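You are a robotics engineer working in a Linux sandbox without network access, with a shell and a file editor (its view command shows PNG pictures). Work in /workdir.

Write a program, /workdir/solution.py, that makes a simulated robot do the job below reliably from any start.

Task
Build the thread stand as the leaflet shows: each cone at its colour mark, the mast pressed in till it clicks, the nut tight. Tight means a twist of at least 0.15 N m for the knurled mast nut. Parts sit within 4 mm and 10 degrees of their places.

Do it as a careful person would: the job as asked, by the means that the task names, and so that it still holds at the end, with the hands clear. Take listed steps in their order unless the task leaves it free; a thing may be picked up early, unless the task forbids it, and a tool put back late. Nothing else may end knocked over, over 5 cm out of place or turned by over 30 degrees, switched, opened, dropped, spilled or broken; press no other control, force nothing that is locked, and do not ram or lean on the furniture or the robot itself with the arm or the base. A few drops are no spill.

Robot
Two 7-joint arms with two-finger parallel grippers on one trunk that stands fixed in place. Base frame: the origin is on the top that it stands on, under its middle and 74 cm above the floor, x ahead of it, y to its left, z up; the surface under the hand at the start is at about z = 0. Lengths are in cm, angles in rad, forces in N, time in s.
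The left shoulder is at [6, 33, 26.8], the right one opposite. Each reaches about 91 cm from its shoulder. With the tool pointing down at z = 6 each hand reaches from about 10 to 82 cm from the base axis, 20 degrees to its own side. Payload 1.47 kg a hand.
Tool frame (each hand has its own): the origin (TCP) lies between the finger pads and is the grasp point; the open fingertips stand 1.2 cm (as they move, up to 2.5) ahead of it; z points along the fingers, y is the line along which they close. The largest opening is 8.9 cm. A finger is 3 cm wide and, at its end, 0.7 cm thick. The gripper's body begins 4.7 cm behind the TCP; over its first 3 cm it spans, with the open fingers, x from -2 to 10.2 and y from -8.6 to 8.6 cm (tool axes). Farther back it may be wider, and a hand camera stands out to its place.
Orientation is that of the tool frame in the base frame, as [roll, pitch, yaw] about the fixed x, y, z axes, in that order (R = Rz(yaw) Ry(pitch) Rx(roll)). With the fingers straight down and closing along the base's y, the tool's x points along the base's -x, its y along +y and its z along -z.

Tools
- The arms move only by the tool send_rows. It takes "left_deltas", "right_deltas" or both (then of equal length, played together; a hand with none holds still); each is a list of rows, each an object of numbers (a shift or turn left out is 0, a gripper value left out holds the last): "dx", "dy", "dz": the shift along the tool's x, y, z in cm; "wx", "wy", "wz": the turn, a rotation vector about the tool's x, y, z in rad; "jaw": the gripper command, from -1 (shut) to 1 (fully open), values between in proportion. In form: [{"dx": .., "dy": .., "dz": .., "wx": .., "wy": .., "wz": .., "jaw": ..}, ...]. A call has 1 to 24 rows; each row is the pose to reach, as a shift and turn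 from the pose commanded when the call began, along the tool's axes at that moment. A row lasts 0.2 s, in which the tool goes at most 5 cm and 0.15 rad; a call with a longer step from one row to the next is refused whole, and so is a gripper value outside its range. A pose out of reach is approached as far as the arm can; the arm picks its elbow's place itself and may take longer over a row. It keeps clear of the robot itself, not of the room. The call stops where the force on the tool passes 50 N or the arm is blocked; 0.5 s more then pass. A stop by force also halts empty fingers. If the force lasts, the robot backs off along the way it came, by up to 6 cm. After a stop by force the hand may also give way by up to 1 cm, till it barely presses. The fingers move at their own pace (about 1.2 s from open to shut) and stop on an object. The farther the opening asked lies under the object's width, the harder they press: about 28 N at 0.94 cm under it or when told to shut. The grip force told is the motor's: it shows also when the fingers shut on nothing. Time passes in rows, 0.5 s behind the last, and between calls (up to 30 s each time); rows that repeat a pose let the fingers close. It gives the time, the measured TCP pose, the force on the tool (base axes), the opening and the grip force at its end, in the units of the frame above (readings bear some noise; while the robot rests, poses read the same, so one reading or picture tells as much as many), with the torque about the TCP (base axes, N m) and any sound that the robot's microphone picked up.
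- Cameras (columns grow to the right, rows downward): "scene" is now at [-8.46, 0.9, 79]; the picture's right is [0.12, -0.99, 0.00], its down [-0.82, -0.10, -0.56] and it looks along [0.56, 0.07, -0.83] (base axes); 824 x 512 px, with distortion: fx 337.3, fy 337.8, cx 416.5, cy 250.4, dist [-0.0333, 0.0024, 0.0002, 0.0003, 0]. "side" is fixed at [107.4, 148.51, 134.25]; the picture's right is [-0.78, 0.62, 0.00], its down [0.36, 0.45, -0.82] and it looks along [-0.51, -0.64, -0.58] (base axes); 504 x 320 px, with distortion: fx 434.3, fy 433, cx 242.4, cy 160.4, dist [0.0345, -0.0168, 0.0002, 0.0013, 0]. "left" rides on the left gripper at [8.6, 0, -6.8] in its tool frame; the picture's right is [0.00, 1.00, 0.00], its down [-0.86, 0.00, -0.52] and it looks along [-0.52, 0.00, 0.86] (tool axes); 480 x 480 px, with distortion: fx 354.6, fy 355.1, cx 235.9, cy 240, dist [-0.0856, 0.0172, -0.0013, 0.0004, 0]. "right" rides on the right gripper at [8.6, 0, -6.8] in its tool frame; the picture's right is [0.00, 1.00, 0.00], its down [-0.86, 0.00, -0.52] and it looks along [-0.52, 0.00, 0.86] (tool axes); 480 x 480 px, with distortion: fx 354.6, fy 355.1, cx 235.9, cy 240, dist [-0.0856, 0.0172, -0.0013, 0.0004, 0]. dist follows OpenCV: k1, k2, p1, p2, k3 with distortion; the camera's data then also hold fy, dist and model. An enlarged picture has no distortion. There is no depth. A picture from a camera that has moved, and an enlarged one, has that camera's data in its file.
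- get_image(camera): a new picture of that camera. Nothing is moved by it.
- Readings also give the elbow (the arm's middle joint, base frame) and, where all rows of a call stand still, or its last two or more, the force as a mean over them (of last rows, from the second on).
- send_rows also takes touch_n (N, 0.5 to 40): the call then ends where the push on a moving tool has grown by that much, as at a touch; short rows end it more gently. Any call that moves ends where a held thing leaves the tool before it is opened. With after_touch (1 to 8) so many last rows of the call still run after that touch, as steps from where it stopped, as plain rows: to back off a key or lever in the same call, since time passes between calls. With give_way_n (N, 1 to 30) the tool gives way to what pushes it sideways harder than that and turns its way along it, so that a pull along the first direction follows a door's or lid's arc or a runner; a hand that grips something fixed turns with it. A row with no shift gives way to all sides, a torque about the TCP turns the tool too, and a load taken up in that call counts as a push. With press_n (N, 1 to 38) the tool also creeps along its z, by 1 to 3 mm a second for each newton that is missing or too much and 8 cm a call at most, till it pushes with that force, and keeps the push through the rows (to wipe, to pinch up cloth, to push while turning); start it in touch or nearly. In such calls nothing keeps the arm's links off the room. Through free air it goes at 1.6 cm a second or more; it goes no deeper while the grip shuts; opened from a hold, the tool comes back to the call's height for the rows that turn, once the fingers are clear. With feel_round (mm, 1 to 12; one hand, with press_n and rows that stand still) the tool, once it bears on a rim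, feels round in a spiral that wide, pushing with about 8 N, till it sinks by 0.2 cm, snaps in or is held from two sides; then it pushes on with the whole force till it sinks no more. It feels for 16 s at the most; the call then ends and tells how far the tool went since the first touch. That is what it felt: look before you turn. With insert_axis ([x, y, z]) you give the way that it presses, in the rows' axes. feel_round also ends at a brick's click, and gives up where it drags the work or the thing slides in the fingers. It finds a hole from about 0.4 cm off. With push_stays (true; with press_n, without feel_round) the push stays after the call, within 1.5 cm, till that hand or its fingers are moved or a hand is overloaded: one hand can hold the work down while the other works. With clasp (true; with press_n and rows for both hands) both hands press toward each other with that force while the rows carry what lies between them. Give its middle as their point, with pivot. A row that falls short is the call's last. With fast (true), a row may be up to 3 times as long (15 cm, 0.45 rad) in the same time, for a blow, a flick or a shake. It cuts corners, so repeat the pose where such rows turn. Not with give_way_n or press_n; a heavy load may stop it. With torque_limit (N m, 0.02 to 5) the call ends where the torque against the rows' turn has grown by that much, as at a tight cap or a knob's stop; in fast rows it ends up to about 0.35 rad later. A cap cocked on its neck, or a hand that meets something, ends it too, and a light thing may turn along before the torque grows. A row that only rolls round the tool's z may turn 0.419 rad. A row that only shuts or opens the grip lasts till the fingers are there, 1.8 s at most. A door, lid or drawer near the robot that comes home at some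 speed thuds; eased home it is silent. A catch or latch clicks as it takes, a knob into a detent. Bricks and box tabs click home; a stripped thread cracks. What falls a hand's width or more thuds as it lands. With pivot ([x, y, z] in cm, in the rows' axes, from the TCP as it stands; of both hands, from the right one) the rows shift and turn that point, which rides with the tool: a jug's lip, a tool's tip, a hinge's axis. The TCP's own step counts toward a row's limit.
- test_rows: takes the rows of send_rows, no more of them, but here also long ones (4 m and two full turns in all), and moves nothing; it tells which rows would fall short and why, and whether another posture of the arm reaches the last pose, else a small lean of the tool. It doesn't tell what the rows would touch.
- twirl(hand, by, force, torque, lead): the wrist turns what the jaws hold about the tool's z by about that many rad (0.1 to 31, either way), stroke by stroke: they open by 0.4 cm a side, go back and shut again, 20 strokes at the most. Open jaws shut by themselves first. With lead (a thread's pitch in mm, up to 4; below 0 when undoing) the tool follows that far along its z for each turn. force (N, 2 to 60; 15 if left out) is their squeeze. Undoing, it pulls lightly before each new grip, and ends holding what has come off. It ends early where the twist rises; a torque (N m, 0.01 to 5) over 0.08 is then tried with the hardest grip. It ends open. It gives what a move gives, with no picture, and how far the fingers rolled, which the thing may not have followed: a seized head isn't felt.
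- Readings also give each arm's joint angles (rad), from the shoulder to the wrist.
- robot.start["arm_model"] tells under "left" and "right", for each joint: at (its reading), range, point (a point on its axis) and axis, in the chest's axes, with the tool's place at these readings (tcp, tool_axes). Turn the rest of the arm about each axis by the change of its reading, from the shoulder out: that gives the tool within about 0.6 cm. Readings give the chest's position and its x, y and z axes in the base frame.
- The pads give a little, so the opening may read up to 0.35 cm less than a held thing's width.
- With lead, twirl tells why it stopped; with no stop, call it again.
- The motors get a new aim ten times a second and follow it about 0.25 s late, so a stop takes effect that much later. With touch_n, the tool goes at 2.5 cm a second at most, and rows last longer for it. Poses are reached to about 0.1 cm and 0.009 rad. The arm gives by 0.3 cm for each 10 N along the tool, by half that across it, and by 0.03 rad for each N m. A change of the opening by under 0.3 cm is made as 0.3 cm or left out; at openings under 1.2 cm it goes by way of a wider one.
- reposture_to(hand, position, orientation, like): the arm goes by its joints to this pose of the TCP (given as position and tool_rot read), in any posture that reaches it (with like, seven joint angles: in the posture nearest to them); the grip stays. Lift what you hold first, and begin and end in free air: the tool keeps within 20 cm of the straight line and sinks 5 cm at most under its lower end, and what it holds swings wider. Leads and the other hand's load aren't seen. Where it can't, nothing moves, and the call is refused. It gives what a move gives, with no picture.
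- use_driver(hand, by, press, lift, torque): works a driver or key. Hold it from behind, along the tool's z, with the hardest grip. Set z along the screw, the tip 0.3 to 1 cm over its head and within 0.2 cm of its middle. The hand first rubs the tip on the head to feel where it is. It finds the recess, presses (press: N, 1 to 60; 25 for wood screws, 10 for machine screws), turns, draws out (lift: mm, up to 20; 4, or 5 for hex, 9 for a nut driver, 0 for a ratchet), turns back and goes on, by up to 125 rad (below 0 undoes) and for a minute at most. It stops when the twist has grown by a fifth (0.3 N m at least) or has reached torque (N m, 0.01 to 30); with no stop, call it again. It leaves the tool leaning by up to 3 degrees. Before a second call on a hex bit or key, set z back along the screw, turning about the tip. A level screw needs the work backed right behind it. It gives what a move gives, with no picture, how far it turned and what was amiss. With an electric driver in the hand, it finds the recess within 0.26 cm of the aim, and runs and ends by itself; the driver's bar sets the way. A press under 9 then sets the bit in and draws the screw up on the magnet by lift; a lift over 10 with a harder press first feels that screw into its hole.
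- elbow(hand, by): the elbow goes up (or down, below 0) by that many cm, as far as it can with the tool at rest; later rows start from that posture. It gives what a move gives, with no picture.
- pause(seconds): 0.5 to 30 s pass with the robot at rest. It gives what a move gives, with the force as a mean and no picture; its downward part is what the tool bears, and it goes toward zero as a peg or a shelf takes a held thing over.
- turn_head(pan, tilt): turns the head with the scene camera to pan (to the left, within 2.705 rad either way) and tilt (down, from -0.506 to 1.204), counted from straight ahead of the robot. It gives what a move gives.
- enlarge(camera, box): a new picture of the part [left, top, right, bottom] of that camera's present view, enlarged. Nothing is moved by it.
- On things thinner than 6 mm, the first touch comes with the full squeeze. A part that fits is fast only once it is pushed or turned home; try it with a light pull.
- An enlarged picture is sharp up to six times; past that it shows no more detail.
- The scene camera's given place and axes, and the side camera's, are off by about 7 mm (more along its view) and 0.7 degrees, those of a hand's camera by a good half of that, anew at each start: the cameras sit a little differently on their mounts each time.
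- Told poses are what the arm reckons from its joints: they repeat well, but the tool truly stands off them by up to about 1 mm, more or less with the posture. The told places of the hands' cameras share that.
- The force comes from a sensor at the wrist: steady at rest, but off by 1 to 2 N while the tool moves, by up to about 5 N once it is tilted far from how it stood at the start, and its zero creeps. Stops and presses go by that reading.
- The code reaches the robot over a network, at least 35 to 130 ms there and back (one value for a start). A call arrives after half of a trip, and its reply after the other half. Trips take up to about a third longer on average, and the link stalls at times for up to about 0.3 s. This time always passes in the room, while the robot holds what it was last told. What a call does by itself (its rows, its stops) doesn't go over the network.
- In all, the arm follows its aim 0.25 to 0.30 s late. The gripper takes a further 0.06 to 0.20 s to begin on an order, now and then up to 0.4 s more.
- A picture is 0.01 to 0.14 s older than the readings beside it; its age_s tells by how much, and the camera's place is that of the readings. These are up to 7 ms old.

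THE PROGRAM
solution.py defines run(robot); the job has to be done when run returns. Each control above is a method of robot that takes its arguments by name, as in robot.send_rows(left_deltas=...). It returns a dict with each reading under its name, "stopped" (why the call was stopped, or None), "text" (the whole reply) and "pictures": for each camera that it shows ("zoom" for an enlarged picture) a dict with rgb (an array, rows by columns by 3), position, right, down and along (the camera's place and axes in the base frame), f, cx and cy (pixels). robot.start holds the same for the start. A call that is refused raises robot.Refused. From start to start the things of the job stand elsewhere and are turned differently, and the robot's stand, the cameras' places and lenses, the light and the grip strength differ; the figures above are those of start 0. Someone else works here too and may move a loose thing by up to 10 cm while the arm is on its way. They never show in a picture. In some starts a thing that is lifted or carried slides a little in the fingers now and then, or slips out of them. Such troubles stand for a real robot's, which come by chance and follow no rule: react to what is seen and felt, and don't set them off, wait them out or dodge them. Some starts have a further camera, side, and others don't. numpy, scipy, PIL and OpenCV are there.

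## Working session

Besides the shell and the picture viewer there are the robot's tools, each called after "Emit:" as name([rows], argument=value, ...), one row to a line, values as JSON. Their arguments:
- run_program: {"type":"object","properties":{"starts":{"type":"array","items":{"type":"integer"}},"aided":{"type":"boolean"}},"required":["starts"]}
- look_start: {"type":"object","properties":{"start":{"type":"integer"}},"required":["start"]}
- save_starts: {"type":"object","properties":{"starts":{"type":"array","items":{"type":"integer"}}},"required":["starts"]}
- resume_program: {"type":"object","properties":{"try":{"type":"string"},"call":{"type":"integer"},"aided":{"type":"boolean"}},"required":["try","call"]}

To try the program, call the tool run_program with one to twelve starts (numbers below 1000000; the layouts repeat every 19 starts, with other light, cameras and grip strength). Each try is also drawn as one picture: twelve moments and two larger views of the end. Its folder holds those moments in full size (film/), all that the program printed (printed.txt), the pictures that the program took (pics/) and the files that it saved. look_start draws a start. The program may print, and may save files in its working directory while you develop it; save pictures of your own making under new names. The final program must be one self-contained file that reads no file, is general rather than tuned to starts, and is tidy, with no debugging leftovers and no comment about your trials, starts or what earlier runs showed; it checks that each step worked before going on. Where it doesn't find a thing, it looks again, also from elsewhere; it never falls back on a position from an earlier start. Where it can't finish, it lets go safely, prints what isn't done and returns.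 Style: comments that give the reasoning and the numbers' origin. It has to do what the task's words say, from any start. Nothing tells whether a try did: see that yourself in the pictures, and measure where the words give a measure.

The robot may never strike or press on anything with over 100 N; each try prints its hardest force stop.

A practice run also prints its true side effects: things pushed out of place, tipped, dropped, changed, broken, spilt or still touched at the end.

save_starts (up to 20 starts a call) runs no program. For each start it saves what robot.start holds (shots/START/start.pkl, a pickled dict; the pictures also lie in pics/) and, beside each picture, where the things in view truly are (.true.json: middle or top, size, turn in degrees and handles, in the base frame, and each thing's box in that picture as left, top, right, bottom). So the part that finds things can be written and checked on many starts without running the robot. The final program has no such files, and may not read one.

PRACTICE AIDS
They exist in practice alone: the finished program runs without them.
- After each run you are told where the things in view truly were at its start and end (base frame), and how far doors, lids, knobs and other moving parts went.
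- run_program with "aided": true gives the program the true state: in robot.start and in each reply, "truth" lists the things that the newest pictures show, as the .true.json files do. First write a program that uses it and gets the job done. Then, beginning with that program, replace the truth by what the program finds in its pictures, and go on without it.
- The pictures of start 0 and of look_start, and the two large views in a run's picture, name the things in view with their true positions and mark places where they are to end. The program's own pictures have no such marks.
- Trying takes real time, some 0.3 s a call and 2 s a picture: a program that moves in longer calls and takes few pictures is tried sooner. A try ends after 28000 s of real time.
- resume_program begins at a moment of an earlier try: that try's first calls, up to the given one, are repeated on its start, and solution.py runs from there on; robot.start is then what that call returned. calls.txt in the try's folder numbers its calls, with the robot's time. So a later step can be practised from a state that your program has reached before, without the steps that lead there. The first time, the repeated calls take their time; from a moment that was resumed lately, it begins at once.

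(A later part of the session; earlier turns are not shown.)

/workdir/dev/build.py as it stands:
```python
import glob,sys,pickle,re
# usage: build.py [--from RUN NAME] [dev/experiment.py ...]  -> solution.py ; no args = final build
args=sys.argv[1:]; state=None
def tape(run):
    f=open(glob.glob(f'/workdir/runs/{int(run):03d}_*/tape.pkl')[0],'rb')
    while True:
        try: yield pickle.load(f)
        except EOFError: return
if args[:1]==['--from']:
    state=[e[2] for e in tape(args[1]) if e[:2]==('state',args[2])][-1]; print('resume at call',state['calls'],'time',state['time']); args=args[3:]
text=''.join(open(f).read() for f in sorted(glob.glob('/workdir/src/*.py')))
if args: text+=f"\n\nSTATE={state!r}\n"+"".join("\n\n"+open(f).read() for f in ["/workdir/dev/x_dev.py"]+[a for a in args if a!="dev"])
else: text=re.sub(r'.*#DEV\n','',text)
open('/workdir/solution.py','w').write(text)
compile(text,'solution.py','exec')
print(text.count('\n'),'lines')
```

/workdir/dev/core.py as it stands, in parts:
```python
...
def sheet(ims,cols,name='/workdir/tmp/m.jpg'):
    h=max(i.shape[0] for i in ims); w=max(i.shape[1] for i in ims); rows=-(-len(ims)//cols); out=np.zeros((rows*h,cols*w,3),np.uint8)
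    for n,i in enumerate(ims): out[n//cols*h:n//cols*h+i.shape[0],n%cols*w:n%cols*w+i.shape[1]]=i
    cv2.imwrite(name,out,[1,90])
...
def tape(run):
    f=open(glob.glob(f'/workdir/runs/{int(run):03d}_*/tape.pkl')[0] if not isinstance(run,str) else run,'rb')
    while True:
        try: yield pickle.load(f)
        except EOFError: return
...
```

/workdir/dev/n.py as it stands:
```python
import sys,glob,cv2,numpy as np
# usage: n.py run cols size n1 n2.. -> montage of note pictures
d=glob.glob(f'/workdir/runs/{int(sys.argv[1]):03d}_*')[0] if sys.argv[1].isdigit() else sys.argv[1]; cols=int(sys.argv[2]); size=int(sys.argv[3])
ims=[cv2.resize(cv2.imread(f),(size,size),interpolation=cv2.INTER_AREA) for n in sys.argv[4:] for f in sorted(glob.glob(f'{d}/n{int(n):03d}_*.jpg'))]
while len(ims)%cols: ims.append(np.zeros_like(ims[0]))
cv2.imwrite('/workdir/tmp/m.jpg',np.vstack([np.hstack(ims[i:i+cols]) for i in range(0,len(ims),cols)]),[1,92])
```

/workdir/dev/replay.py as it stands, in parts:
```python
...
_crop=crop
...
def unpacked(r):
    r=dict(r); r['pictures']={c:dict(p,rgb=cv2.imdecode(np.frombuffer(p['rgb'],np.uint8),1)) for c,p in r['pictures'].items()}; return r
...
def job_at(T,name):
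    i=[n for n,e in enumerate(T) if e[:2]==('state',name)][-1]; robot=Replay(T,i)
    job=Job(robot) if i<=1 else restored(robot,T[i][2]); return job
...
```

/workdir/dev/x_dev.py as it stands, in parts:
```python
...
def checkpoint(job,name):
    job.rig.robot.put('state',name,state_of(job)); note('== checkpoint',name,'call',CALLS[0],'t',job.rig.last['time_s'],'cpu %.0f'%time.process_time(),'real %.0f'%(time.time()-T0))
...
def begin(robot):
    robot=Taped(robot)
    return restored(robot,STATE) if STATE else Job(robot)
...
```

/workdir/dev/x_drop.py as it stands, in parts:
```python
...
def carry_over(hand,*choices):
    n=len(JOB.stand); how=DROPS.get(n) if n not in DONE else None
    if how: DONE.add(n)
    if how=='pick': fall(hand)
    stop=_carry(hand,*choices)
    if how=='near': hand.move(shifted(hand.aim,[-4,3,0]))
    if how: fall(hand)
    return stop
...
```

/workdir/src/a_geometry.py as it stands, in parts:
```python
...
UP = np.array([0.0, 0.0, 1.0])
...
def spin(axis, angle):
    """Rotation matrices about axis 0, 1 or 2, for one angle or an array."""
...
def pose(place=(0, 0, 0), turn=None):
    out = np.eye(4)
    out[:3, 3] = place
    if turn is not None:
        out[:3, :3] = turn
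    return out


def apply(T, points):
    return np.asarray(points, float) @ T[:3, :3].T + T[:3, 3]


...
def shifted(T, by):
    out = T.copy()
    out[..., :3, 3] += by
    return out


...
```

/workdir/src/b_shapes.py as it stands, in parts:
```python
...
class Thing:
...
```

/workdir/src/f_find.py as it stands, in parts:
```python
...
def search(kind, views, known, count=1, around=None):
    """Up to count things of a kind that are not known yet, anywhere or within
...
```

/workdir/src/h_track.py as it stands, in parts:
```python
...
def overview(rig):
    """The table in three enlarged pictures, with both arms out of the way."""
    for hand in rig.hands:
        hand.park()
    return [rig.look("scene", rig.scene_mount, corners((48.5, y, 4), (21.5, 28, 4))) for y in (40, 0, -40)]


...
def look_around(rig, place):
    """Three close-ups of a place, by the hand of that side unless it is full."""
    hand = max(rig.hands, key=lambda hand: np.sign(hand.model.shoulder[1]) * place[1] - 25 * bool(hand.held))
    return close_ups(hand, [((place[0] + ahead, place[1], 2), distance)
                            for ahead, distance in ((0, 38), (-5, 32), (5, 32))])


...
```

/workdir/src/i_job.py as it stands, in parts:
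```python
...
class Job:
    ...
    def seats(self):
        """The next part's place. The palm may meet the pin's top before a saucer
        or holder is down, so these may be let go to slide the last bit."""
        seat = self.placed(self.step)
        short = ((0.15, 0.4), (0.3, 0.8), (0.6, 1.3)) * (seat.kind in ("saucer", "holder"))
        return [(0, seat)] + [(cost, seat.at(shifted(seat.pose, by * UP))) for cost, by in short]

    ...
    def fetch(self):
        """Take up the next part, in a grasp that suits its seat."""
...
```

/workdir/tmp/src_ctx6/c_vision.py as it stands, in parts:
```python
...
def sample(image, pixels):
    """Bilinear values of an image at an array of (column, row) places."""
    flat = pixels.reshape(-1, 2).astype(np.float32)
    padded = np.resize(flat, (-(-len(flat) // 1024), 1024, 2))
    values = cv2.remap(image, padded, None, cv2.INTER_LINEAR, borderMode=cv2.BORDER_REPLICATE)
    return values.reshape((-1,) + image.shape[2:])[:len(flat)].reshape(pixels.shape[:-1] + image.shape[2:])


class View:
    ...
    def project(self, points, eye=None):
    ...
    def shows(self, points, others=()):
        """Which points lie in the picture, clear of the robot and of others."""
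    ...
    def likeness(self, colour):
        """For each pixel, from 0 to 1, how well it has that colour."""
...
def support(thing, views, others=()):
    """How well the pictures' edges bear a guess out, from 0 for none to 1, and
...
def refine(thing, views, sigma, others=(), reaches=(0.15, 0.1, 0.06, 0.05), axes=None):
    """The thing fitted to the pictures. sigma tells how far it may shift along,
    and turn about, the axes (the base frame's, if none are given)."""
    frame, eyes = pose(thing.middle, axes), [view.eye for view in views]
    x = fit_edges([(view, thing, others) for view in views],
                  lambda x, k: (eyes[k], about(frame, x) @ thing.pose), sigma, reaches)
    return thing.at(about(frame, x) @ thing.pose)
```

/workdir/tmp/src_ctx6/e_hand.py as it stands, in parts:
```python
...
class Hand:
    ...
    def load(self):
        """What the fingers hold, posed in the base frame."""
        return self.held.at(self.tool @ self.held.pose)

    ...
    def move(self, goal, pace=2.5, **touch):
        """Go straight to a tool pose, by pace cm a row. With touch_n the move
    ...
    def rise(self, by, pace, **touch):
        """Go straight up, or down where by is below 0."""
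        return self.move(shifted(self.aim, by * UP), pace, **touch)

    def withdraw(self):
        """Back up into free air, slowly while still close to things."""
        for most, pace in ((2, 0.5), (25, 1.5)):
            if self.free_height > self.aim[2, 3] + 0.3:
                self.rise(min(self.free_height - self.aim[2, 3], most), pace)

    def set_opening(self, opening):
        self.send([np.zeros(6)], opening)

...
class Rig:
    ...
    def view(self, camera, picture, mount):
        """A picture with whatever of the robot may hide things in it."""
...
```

```bash
cd /workdir && sed -n '/checkpoint 2f1/,$p' runs/024*/log.txt | grep -v "aim reset\|miss mm\|confirm [^p]\|confirm pink\|slide\|^gauge" | awk '/^   #[0-9]/{ if ($0 ~ /leant|blocked|out of reach|heard/) print substr($0,1,260); next} {print substr($0,1,170)}' | head -120
```

```text
== checkpoint 2f1 call 97 t 179.6 cpu 58 real 202
plan pin [ 38.23 -31.35   5.7 ] right cost 0.4 direct [0.   0.   8.39 0.   3.14 0.  ]
spot pin [ 38.23 -31.27   5.7 ] [0.01 0.08 0.  ] sup 0.71 0.86 [n8]
grip 1.01 for 1.0 off [0.25 0.25 0.04]
## INJECT drop pin [38.62  7.33 20.87]
   #109 200.4s r send_ 1 [0. 0. 0.]  p [38.62  7.33 20.87] F [ 0.4 -0.2  0.1] w 2.48 0.1  heard: thud
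!! TROUBLE the pin slipped out of the right hand 
== checkpoint 2r1 call 110 t 201.7 cpu 59 real 223
follow stand 0.93 [ 0.02 -0.02  0.    0.    0.   -0.  ] [n9]
   confirm pin [ 38.75 -24.99   5.7 ] 0.54 0.82
   confirm pin [ 39.28 -18.62   5.7 ] 0.42 0.84
   #  fit pin [61.32 31.69  1.66] 0.87 0.00 own 0.00 gap -0.20
   #  fit pin [61.92 33.77  1.63] 0.50 0.22 own 0.11 gap -0.09
   #  fit pin [61.71 31.69  1.66] 0.52 0.61 own 0.01 gap -0.31
   #  fit pin [61.33 32.3   1.65] 0.81 0.00 own -0.03 gap -0.26
   #  fit pin [56.19 32.72  1.7 ] 0.50 0.56 own 0.44 gap -0.19
   #  fit pin [55.83 32.67  1.58] 0.46 0.80 own 0.26 gap -0.30
   #  fit pin [ 49.17 -20.43   1.71] 0.38 0.67 own -0.03 gap -0.12
   #  fit pin [ 49.17 -20.46   1.69] 0.38 0.62 own 0.03 gap -0.28
   #  fit pin [ 25.74 -21.75   0.49] 0.40 1.00 own 0.39 gap -0.26
   #  fit pin [ 25.73 -21.77   0.49] 0.33 1.00 own 0.32 gap -0.05
   #  fit pin [ 25.69 -21.85   0.49] 0.34 1.00 own 0.34 gap -0.25
restock {'pin': 1} hints [] traces [array([38.61,  7.33, 16.98])]
   #  fit pin [33.68  6.96  2.07] 0.43 0.92 own 0.04 gap -0.56
   #  fit pin [33.65  6.96  1.99] 0.48 0.93 own 0.10 gap -0.50
   #  fit pin [38.79  9.36  2.17] 0.40 0.84 own 0.02 gap -0.53
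   #  fit pin [38.78  9.36  2.16] 0.39 0.85 own 0.02 gap -0.57
   #  fit pin [34.07  6.77  2.24] 0.29 0.90 own 0.02 gap -0.42
   #  fit pin [53.8   4.04  2.18] 0.37 0.97 own 0.01 gap -0.44
   #  fit pin [53.81  3.98  2.33] 0.31 0.97 own 0.01 gap -0.37
   #  fit pin [51.01  4.98  2.28] 0.28 0.92 own -0.01 gap -0.47
  looked round [38.61  7.33 16.98] still missing {'pin': 1} [n10]
== checkpoint 2f2 call 125 t 231.9 cpu 75 real 264
plan pin [ 38.75 -24.99   5.7 ] right cost 0.5 direct [0.   0.   8.39 0.   3.14 0.  ]
spot pin [ 38.79 -24.92   5.7 ] [0.04 0.07 0.  ] sup 0.71 0.85 [n11]
grip 1.01 for 1.0 off [-0.2  -0.68 -0.26]
   lowered to 1.83 for 0.81 [ 0.1 -0.3  0. ]
   lowered to 0.81 for 0.81 [ 0.1 -0.4  0.7]
height pin [ 0.03 -0.02  0.  ] sup 0.82 0.83 [n14]
== checkpoint 3f1 call 153 t 284.7 cpu 79 real 316
plan pin [ 39.28 -18.62   5.7 ] right cost 0.4 direct [0.   0.   8.39 0.   3.14 0.  ]
spot pin [ 39.35 -18.55   5.7 ] [0.06 0.08 0.  ] sup 0.70 0.85 [n15]
grip 1.01 for 1.0 off [ 0.03 -0.22  0.24]
   lowered to 0.85 for 0.79 [ 0.2 -0.1  0.7]
height pin [-0.03  0.02  0.03] sup 0.80 0.82 [n18]
== checkpoint 4f1 call 179 t 325.6 cpu 82 real 356
!! TROUBLE no loose pin is known 
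== checkpoint 4r1 call 179 t 325.6 cpu 82 real 356
follow stand 0.93 [-0.02  0.04 -0.   -0.   -0.    0.  ] [n19]
   #  fit pin [61.31 31.69  1.66] 0.87 0.00 own 0.00 gap -0.21
   #  fit pin [61.93 33.83  1.64] 0.51 0.18 own 0.18 gap -0.06
   #  fit pin [61.39 31.61  1.67] 0.59 0.56 own 0.08 gap -0.14
   #  fit pin [61.34 32.18  1.63] 0.84 0.00 own -0.02 gap -0.40
   #  fit pin [56.19 32.71  1.7 ] 0.48 0.58 own 0.43 gap -0.21
   #  fit pin [56.41 32.75  1.66] 0.49 0.50 own 0.42 gap -0.14
   #  fit pin [ 49.16 -20.46   1.69] 0.39 0.61 own 0.04 gap -0.29
   #  fit pin [ 25.74 -21.75   0.49] 0.38 1.00 own 0.37 gap -0.25
   #  fit pin [ 25.73 -21.76   0.49] 0.38 1.00 own 0.38 gap -0.32
   #  fit pin [ 25.73 -21.76   0.49] 0.32 1.00 own 0.32 gap -0.05
restock {'pin': 1} hints [] traces []
   #  fit pin [60.04 -2.5   1.9 ] 0.77 0.94 own 0.09 gap -0.60
   #  fit pin [60.03 -2.5   1.92] 0.78 0.94 own 0.10 gap -0.53
   #  fit pin [59.17 -2.28  2.56] 0.28 0.94 own 0.08 gap -0.55
   #  fit pin [45.46  6.96  2.  ] 0.45 0.94 own 0.02 gap -0.57
   #  fit pin [47.78  6.12  2.04] 0.31 0.99 own -0.10 gap -0.58
   #  fit pin [45.38  6.99  2.01] 0.43 0.93 own 0.02 gap -0.57
   #  fit pin [50.9   5.02  2.05] 0.34 1.00 own -0.03 gap -0.53
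   #  fit pin [50.88  5.02  2.04] 0.35 0.98 own -0.03 gap -0.56
   #  fit pin [42.48  7.98  2.19] 0.32 0.86 own 0.03 gap -0.42
   #  fit pin [57.58  2.67  1.94] 0.47 0.99 own -0.05 gap -0.60
   #  fit pin [57.57  2.66  1.96] 0.47 0.99 own -0.05 gap -0.59
   #  fit pin [53.88  3.94  2.06] 0.35 0.99 own -0.01 gap -0.59
   #  fit pin [53.89  3.94  2.07] 0.35 0.98 own -0.02 gap -0.57
  looked round [56.  0.  2.] still missing {'pin': 1} [n20]
   #  fit pin [50.74  5.02  2.21] 0.37 0.92 own 0.06 gap -0.57
   #  fit pin [48.65  5.81  2.13] 0.32 0.87 own 0.01 gap -0.51
   #  fit pin [48.61  5.85  2.07] 0.29 0.90 own -0.04 gap -0.60
  looked round [38.  0.  2.] still missing {'pin': 1} [n21]
   #  fit pin [61.07 31.46  1.5 ] 0.40 0.51 own 0.21 gap -0.43
  looked round [56. 26.  2.] still missing {'pin': 1} [n22]
   #  fit pin [24.79 23.33  0.37] 0.44 0.98 own 0.44 gap -0.35
   #  fit pin [24.81 23.32  0.37] 0.45 0.98 own 0.44 gap -0.27
   #  fit pin [25.46 23.18  0.5 ] 0.32 0.84 own 0.32 gap -0.10
   #  fit pin [24.97 22.1   0.47] 0.36 0.95 own 0.36 gap -0.26
   #  fit pin [25.45 22.35  0.46] 0.30 0.98 own 0.30 gap -0.28
  looked round [38. 26.  2.] still missing {} [n23]
== checkpoint 4f2 call 222 t 410.6 cpu 116 real 452
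!! TROUBLE no grasp brings the pin to its place 
== checkpoint 4r2 call 222 t 410.6 cpu 123 real 459
follow stand 0.93 [ 0.  0.  0.  0.  0. -0.] [n24]
   #  fit pin [61.31 31.69  1.66] 0.86 0.00 own 0.00 gap -0.21
   #  fit pin [61.91 33.79  1.63] 0.53 0.23 own 0.15 gap -0.08
   #  fit pin [61.39 31.61  1.67] 0.59 0.54 own 0.08 gap -0.14
   #  fit pin [61.33 32.29  1.65] 0.79 0.00 own -0.04 gap -0.29
   #  fit pin [56.04 32.68  1.65] 0.45 0.58 own 0.39 gap -0.23
   #  fit pin [56.4  32.76  1.66] 0.51 0.58 own 0.38 gap -0.20
   #  fit pin [ 49.16 -20.42   1.71] 0.35 0.67 own -0.02 gap -0.16
   #  fit pin [ 49.18 -20.44   1.72] 0.37 0.66 own -0.04 gap -0.12
   #  fit pin [ 49.12 -20.46   1.7 ] 0.39 0.65 own 0.03 gap -0.29
   #  fit pin [ 25.74 -21.76   0.49] 0.40 1.00 own 0.39 gap -0.24
   #  fit pin [ 25.73 -21.77   0.49] 0.40 1.00 own 0.40 gap -0.33
   #  fit pin [ 25.73 -21.78   0.49] 0.32 1.00 own 0.32 gap -0.02
restock {'pin': 1} hints [array([ 25.73, -21.77,   0.49])] traces [array([24.81, 23.32,  0.68])]
  looked round [ 25.73 -21.77   0.49] still missing {'pin': 1} [n25]
   #  fit pin [24.55 21.21  0.5 ] 0.31 0.99 own 0.31 gap -0.17
  looked round [24.81 23.32  0.68] still missing {'pin': 1} [n26]
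   #  fit pin [59.5  -2.39  2.34] 0.48 0.90 own 0.13 gap -0.47
   #  fit pin [59.02 -2.48  2.68] 0.29 0.91 own 0.07 gap 0.05
   #  fit pin [50.98  4.86  2.31] 0.30 1.00 own -0.01 gap -0.45
   #  fit pin [45.38  6.94  2.12] 0.42 0.92 own 0.04 gap -0.55
   #  fit pin [54.03  3.77  2.32] 0.30 0.97 own -0.01 gap -0.38
   #  fit pin [54.04  3.75  2.38] 0.28 0.97 own 0.00 gap -0.30
   #  fit pin [57.58  2.62  2.06] 0.47 0.96 own -0.00 gap -0.52
   #  fit pin [44.55  2.68  2.4 ] 0.35 0.72 own 0.13 gap -0.31
  looked round [56.  0.  2.] still missing {'pin': 1} [n27]
   #  fit pin [50.8   4.98  2.29] 0.35 0.90 own 0.06 gap -0.45
  looked round [38.  0.  2.] still missing {'pin': 1} [n28]
  looked round [56. 26.  2.] still missing {'pin': 1} [n29]
   #  fit pin [24.79 23.3   0.34] 0.44 0.99 own 0.44 gap -0.36
   #  fit pin [24.79 23.3   0.34] 0.45 0.99 own 0.44 gap -0.36
```

```bash
cd /workdir && cat > dev/x_e22.py <<'E'
def run(robot):
    job=begin(robot); rig=job.rig
    for n,where in enumerate((None,(58,13),(44,2))):
        hand=job.fetch()
        if where: carry_over(hand,job.seats()); hand.move(shifted(hand.aim,np.r_[where-hand.aim[:2,3],0]))
        hand.rise(-7 if where else -5,1.5) if n!=2 else None
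        hand.move(hand.aim@pose(turn=spin(1,0.25)))
        p=hand.load.middle; hand.held=None; hand.set_opening(3); rig.traces.append(p); hand.withdraw()
    checkpoint(job,'look')
    overview(rig)
    for p in rig.traces: look_around(rig,p)
    checkpoint(job,'end')
E
python3 dev/build.py --from 24 2f1 dev/x_e22.py; ls -d runs/024*
```

```text
resume at call 97 time 179.6
2318 lines
runs/024_start43
```

Emit:
resume_program(try="024_start43", call=97)

```text
start 43: the program ran to its end; ended at 303 s after 77 calls; force stops 0; side effects: none; picture: runs/025_start43/film.png
truly, at the start (base frame, cm): thread stand base middle [46.9, 2.3, 1.8], turned -20.0 degrees; spool pin middle [37.7, -37.6, 5.7], turned 85.0 degrees; white cone saucer middle [61.1, -38.4, 1.8], turned -58.0 degrees; black cone holder middle [31.8, -26.8, 1.1], turned -118.0 degrees; red thread cone middle [38.0, 37.3, 5.3], turned 90.0 degrees; spool pin middle [38.3, -31.3, 5.7], turned 85.0 degrees; white cone saucer middle [62.0, -29.2, 1.8], turned -77.0 degrees; black cone holder middle [55.1, -19.1, 2.9], turned -136.0 degrees; yellow thread cone middle [38.6, 15.4, 1.8], turned -20.0 degrees; spool pin middle [38.8, -24.9, 5.7], turned 85.0 degrees; white cone saucer middle [44.1, -33.7, 1.8], turned 148.0 degrees; black cone holder middle [46.8, -40.4, 2.9], turned -108.0 degrees; teal thread cone middle [45.0, 43.9, 5.3], turned 90.0 degrees; spool pin middle [39.4, -18.5, 5.7], turned 85.0 degrees; white cone saucer middle [47.6, -20.5, 1.8], turned 127.0 degrees; black cone holder middle [51.7, -31.4, 2.9], turned -55.0 degrees
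truly, at the end (base frame, cm): thread stand base middle [46.9, 2.3, 1.8], turned -20.0 degrees; spool pin middle [36.7, 6.5, 5.3], turned 145.0 degrees; white cone saucer middle [61.1, -38.4, 1.8], turned -58.0 degrees; black cone holder middle [31.9, -26.6, 1.1], turned -119.0 degrees; red thread cone middle [38.0, 37.3, 5.3], turned 90.0 degrees; spool pin middle [29.5, -38.5, 1.1], turned 89.0 degrees; white cone saucer middle [62.0, -29.2, 1.8], turned -77.0 degrees; black cone holder middle [55.1, -19.1, 2.9], turned -136.0 degrees; yellow thread cone middle [38.6, 15.4, 1.8], turned -20.0 degrees; spool pin middle [54.1, 12.6, 0.5], turned 97.0 degrees; white cone saucer middle [44.1, -33.7, 1.8], turned 148.0 degrees; black cone holder middle [46.8, -40.4, 2.9], turned -108.0 degrees; teal thread cone middle [45.0, 43.9, 5.3], turned 90.0 degrees; spool pin middle [38.5, 3.1, 2.6], turned 82.0 degrees; white cone saucer middle [47.6, -20.5, 1.8], turned 127.0 degrees; black cone holder middle [51.7, -31.4, 2.9], turned -55.0 degrees
```

```bash
cd /workdir && cat > dev/t_pins.py <<'E'
import sys
sys.argv=['x']
exec(open('/workdir/dev/replay.py').read().split("if __name__")[0])
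LOGF=sys.stdout
T=list(tape(25)); job=job_at(T,'look'); rig=job.rig
def views_after(T,name,rig):
    i=[n for n,e in enumerate(T) if e[:2]==('state',name)][-1]; V=[]
    for e in T[i+1:]:
        if e[0]=='state': break
        if isinstance(e[2],str): continue
        if 'time_s' in e[2]: rig.last=e[2]
        if e[0] in('enlarge','get_image'):
            c=e[1]['camera']; m=rig.scene_mount if c=='scene' else [h for h in rig.hands if h.name==c][0].mount
            V.append(rig.view(c,list(unpacked(e[2])['pictures'].values())[0],m))
    return V
V=views_after(T,'look',rig)
if __name__=='__main__':
    sheet([_crop(v,[],c,9,400,i) for c,ids in (((29.5,-38.5,1.1),(2,3,4,5)),((54.1,12.6,.5),(1,6,7,8)),((38.5,3.1,2.6),(1,9,10,11))) for i in ids for v in [V[i]]],4)
    for k,p in enumerate(rig.traces):
        print('trace',p); t0=time.time()
        print([t.middle for t in search('pin',V[:3]+V[3+3*k:6+3*k],rig.things,1,np.r_[p[:2],18])],time.time()-t0)
E
OMP_NUM_THREADS=1 python3 dev/t_pins.py
```

```text
trace [ 39.04 -31.83  12.13]
   #  fit pin [ 29.36 -38.72   0.63] 0.53 0.59 own 0.52 gap -0.13
   #  fit pin [ 29.48 -38.71   0.29] 0.52 0.56 own 0.49 gap -0.35
   #  fit pin [ 29.18 -38.37   0.49] 0.54 0.44 own 0.45 gap -0.29
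   #  fit pin [ 29.37 -38.74   0.64] 0.45 0.49 own 0.44 gap -0.05
[array([ 29.36, -38.72,   0.63])] 1.8846957683563232
trace [58.9  13.2  10.13]
   #  fit pin [54.06 12.67  0.53] 0.58 0.70 own 0.58 gap 0.03
   #  fit pin [54.07 12.67  0.49] 0.48 0.58 own 0.48 gap -0.23
   #  fit pin [54.52 12.74  0.31] 0.45 0.56 own 0.45 gap -0.27
   #  fit pin [54.06 12.73  0.41] 0.44 0.50 own 0.44 gap -0.28
[array([54.06, 12.67,  0.53])] 2.109088182449341
trace [44.97  2.15 17.11]
   #  fit pin [54.07 12.72  0.41] 0.55 0.71 own 0.55 gap -0.10
   #  fit pin [54.03 12.83  0.43] 0.48 0.63 own 0.48 gap -0.13
   #  fit pin [53.95 12.41  0.4 ] 0.56 0.51 own 0.55 gap -0.14
[array([53.95, 12.41,  0.4 ])] 2.130488634109497
```

View /workdir/tmp/m.jpg

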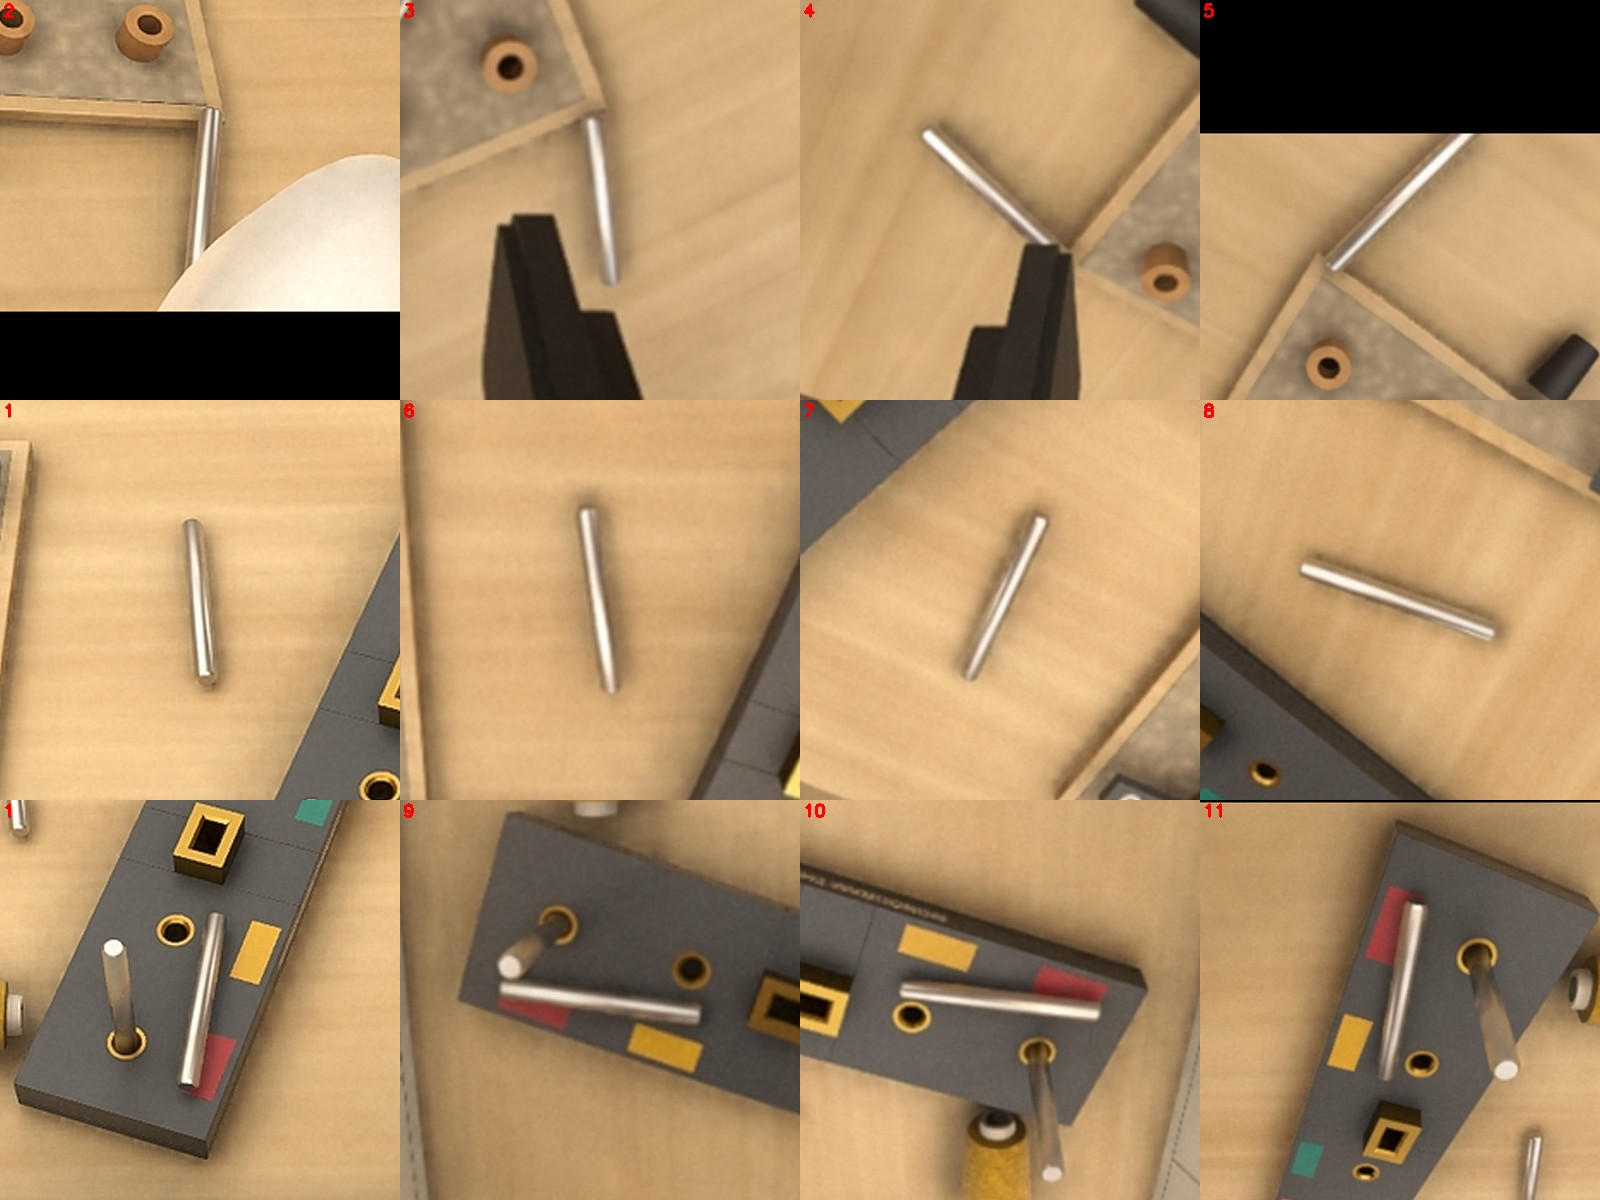

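```bash
cd /workdir && cat > tmp/t4.py <<'E'
exec(open('/workdir/dev/t_pins.py').read().split("if __name__=='__main__':\n    sheet")[0])
for c,ang,ids in (((54.1,12.6,.5),7,(1,6,7,8)),((38.5,3.1,2.6),-8,(1,9,10,11))):
    pin=Thing('pin',pose(c,spin(2,np.radians(ang))@spin(1,np.pi/2))@pose((0,0,-4.5)))
    vs=[V[i] for i in ids]; pin=refine(pin,vs,[.1,.1,0.02,0,0,.05]); print(pin.middle,[round(support(pin,[v])[0],2) for v in vs])
    for v in vs:
        v.likeness('steel')
        for name,pts in (('axis',apply(pin.pose,np.linspace(1,8,15)[:,None]*UP)),('core',apply(pin.pose,pin.shape.core))):
            t=sample(v.tints,v.project(pts)); print('  ',name,np.percentile(t,[15,50,85],axis=0).T.ravel())
for v in V[:3]+V[9:]:
    for name,p in (('base',(50,-1,2.1)),('mat',(24.8,23.3,0)),('mat',(25.7,-21.8,0))):
        if v.shows(np.array([p],float))[0]: v.likeness('steel'); print(name,sample(v.tints,v.project(np.array([p],float))))
E
OMP_NUM_THREADS=1 python3 tmp/t4.py; python3 dev/n.py 24 3 480 23 25
```

```text
[54.07 12.66  0.51] [0.6, 0.6, 0.55, 0.57]
   axis [-0.17 -0.16 -0.13  0.25  0.26  0.28  0.15  0.19  0.21]
   core [-0.15 -0.1  -0.05  0.11  0.19  0.25 -0.19 -0.06  0.17]
   axis [-0.18 -0.15 -0.13  0.24  0.25  0.29  0.13  0.25  0.32]
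   core [-0.14 -0.09 -0.05  0.13  0.19  0.25 -0.26 -0.03  0.17]
   axis [-0.14 -0.14 -0.12  0.23  0.24  0.24  0.08  0.13  0.17]
   core [-0.14 -0.09 -0.04  0.11  0.17  0.23 -0.23 -0.05  0.18]
   axis [-0.17 -0.15 -0.14  0.26  0.27  0.3   0.2   0.21  0.31]
   core [-0.15 -0.1  -0.03  0.06  0.19  0.27 -0.24 -0.05  0.19]
[38.51  3.08  2.6 ] [0.68, 0.66, 0.62, 0.62]
   axis [-0.16 -0.14 -0.13  0.24  0.25  0.26  0.14  0.15  0.17]
   core [-0.14 -0.1  -0.05  0.16  0.22  0.25 -0.42 -0.14  0.14]
   axis [-0.17 -0.15 -0.14  0.26  0.27  0.28  0.19  0.23  0.36]
   core [-0.15 -0.12 -0.05  0.21  0.24  0.26 -0.43 -0.05  0.17]
   axis [-0.13 -0.1  -0.08  0.2   0.21  0.23 -0.12 -0.04  0.16]
   core [-0.15 -0.1   0.01  0.14  0.21  0.25 -0.57 -0.04  0.23]
   axis [-0.14 -0.13 -0.13  0.26  0.26  0.27  0.13  0.17  0.2 ]
   core [-0.13 -0.1  -0.05  0.18  0.24  0.26 -0.4  -0.09  0.14]
base [[-0.15  0.27 -0.54]]
base [[-0.15  0.29 -0.65]]
mat [[ 0.02 -0.02 -0.05]]
base [[-0.15  0.28 -0.44]]
base [[-0.15  0.28 -0.52]]
```

View /workdir/tmp/m.jpg

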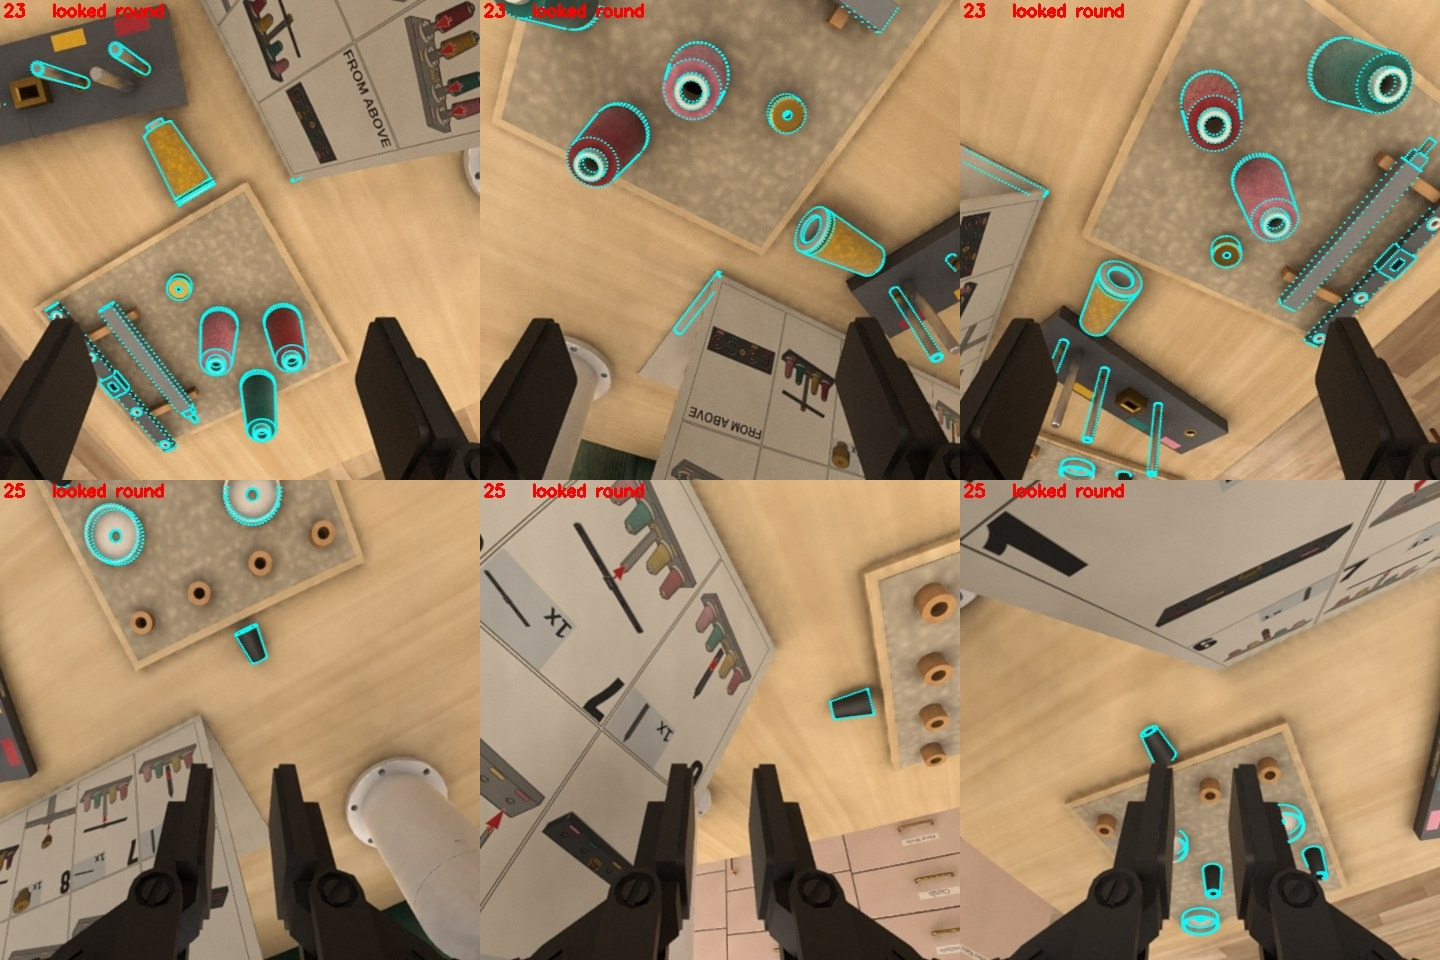

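```bash
cd /workdir && ls && wc -l src/* && cat dev/build.py
```

```text
dev
pics
runs
shots
solution.py
src
start0
tmp
    98 src/a_geometry.py
   173 src/b_shapes.py
   257 src/c_vision.py
   166 src/d_arm.py
   377 src/e_hand.py
   257 src/f_find.py
   228 src/g_plan.py
   298 src/h_track.py
   382 src/i_job.py
  2236 total
import glob,sys,pickle,re
# usage: build.py [--from RUN NAME] [dev/experiment.py ...]  -> solution.py ; no args = final build
args=sys.argv[1:]; state=None
def tape(run):
    f=open(glob.glob(f'/workdir/runs/{int(run):03d}_*/tape.pkl')[0],'rb')
    while True:
        try: yield pickle.load(f)
        except EOFError: return
if args[:1]==['--from']:
    state=[e[2] for e in tape(args[1]) if e[:2]==('state',args[2])][-1]; print('resume at call',state['calls'],'time',state['time']); args=args[3:]
text=''.join(open(f).read() for f in sorted(glob.glob('/workdir/src/*.py')))
if args: text+=f"\n\nSTATE={state!r}\n"+"".join("\n\n"+open(f).read() for f in ["/workdir/dev/x_dev.py"]+[a for a in args if a!="dev"])
else: text=re.sub(r'.*#DEV\n','',text)
open('/workdir/solution.py','w').write(text)
compile(text,'solution.py','exec')
print(text.count('\n'),'lines')
```

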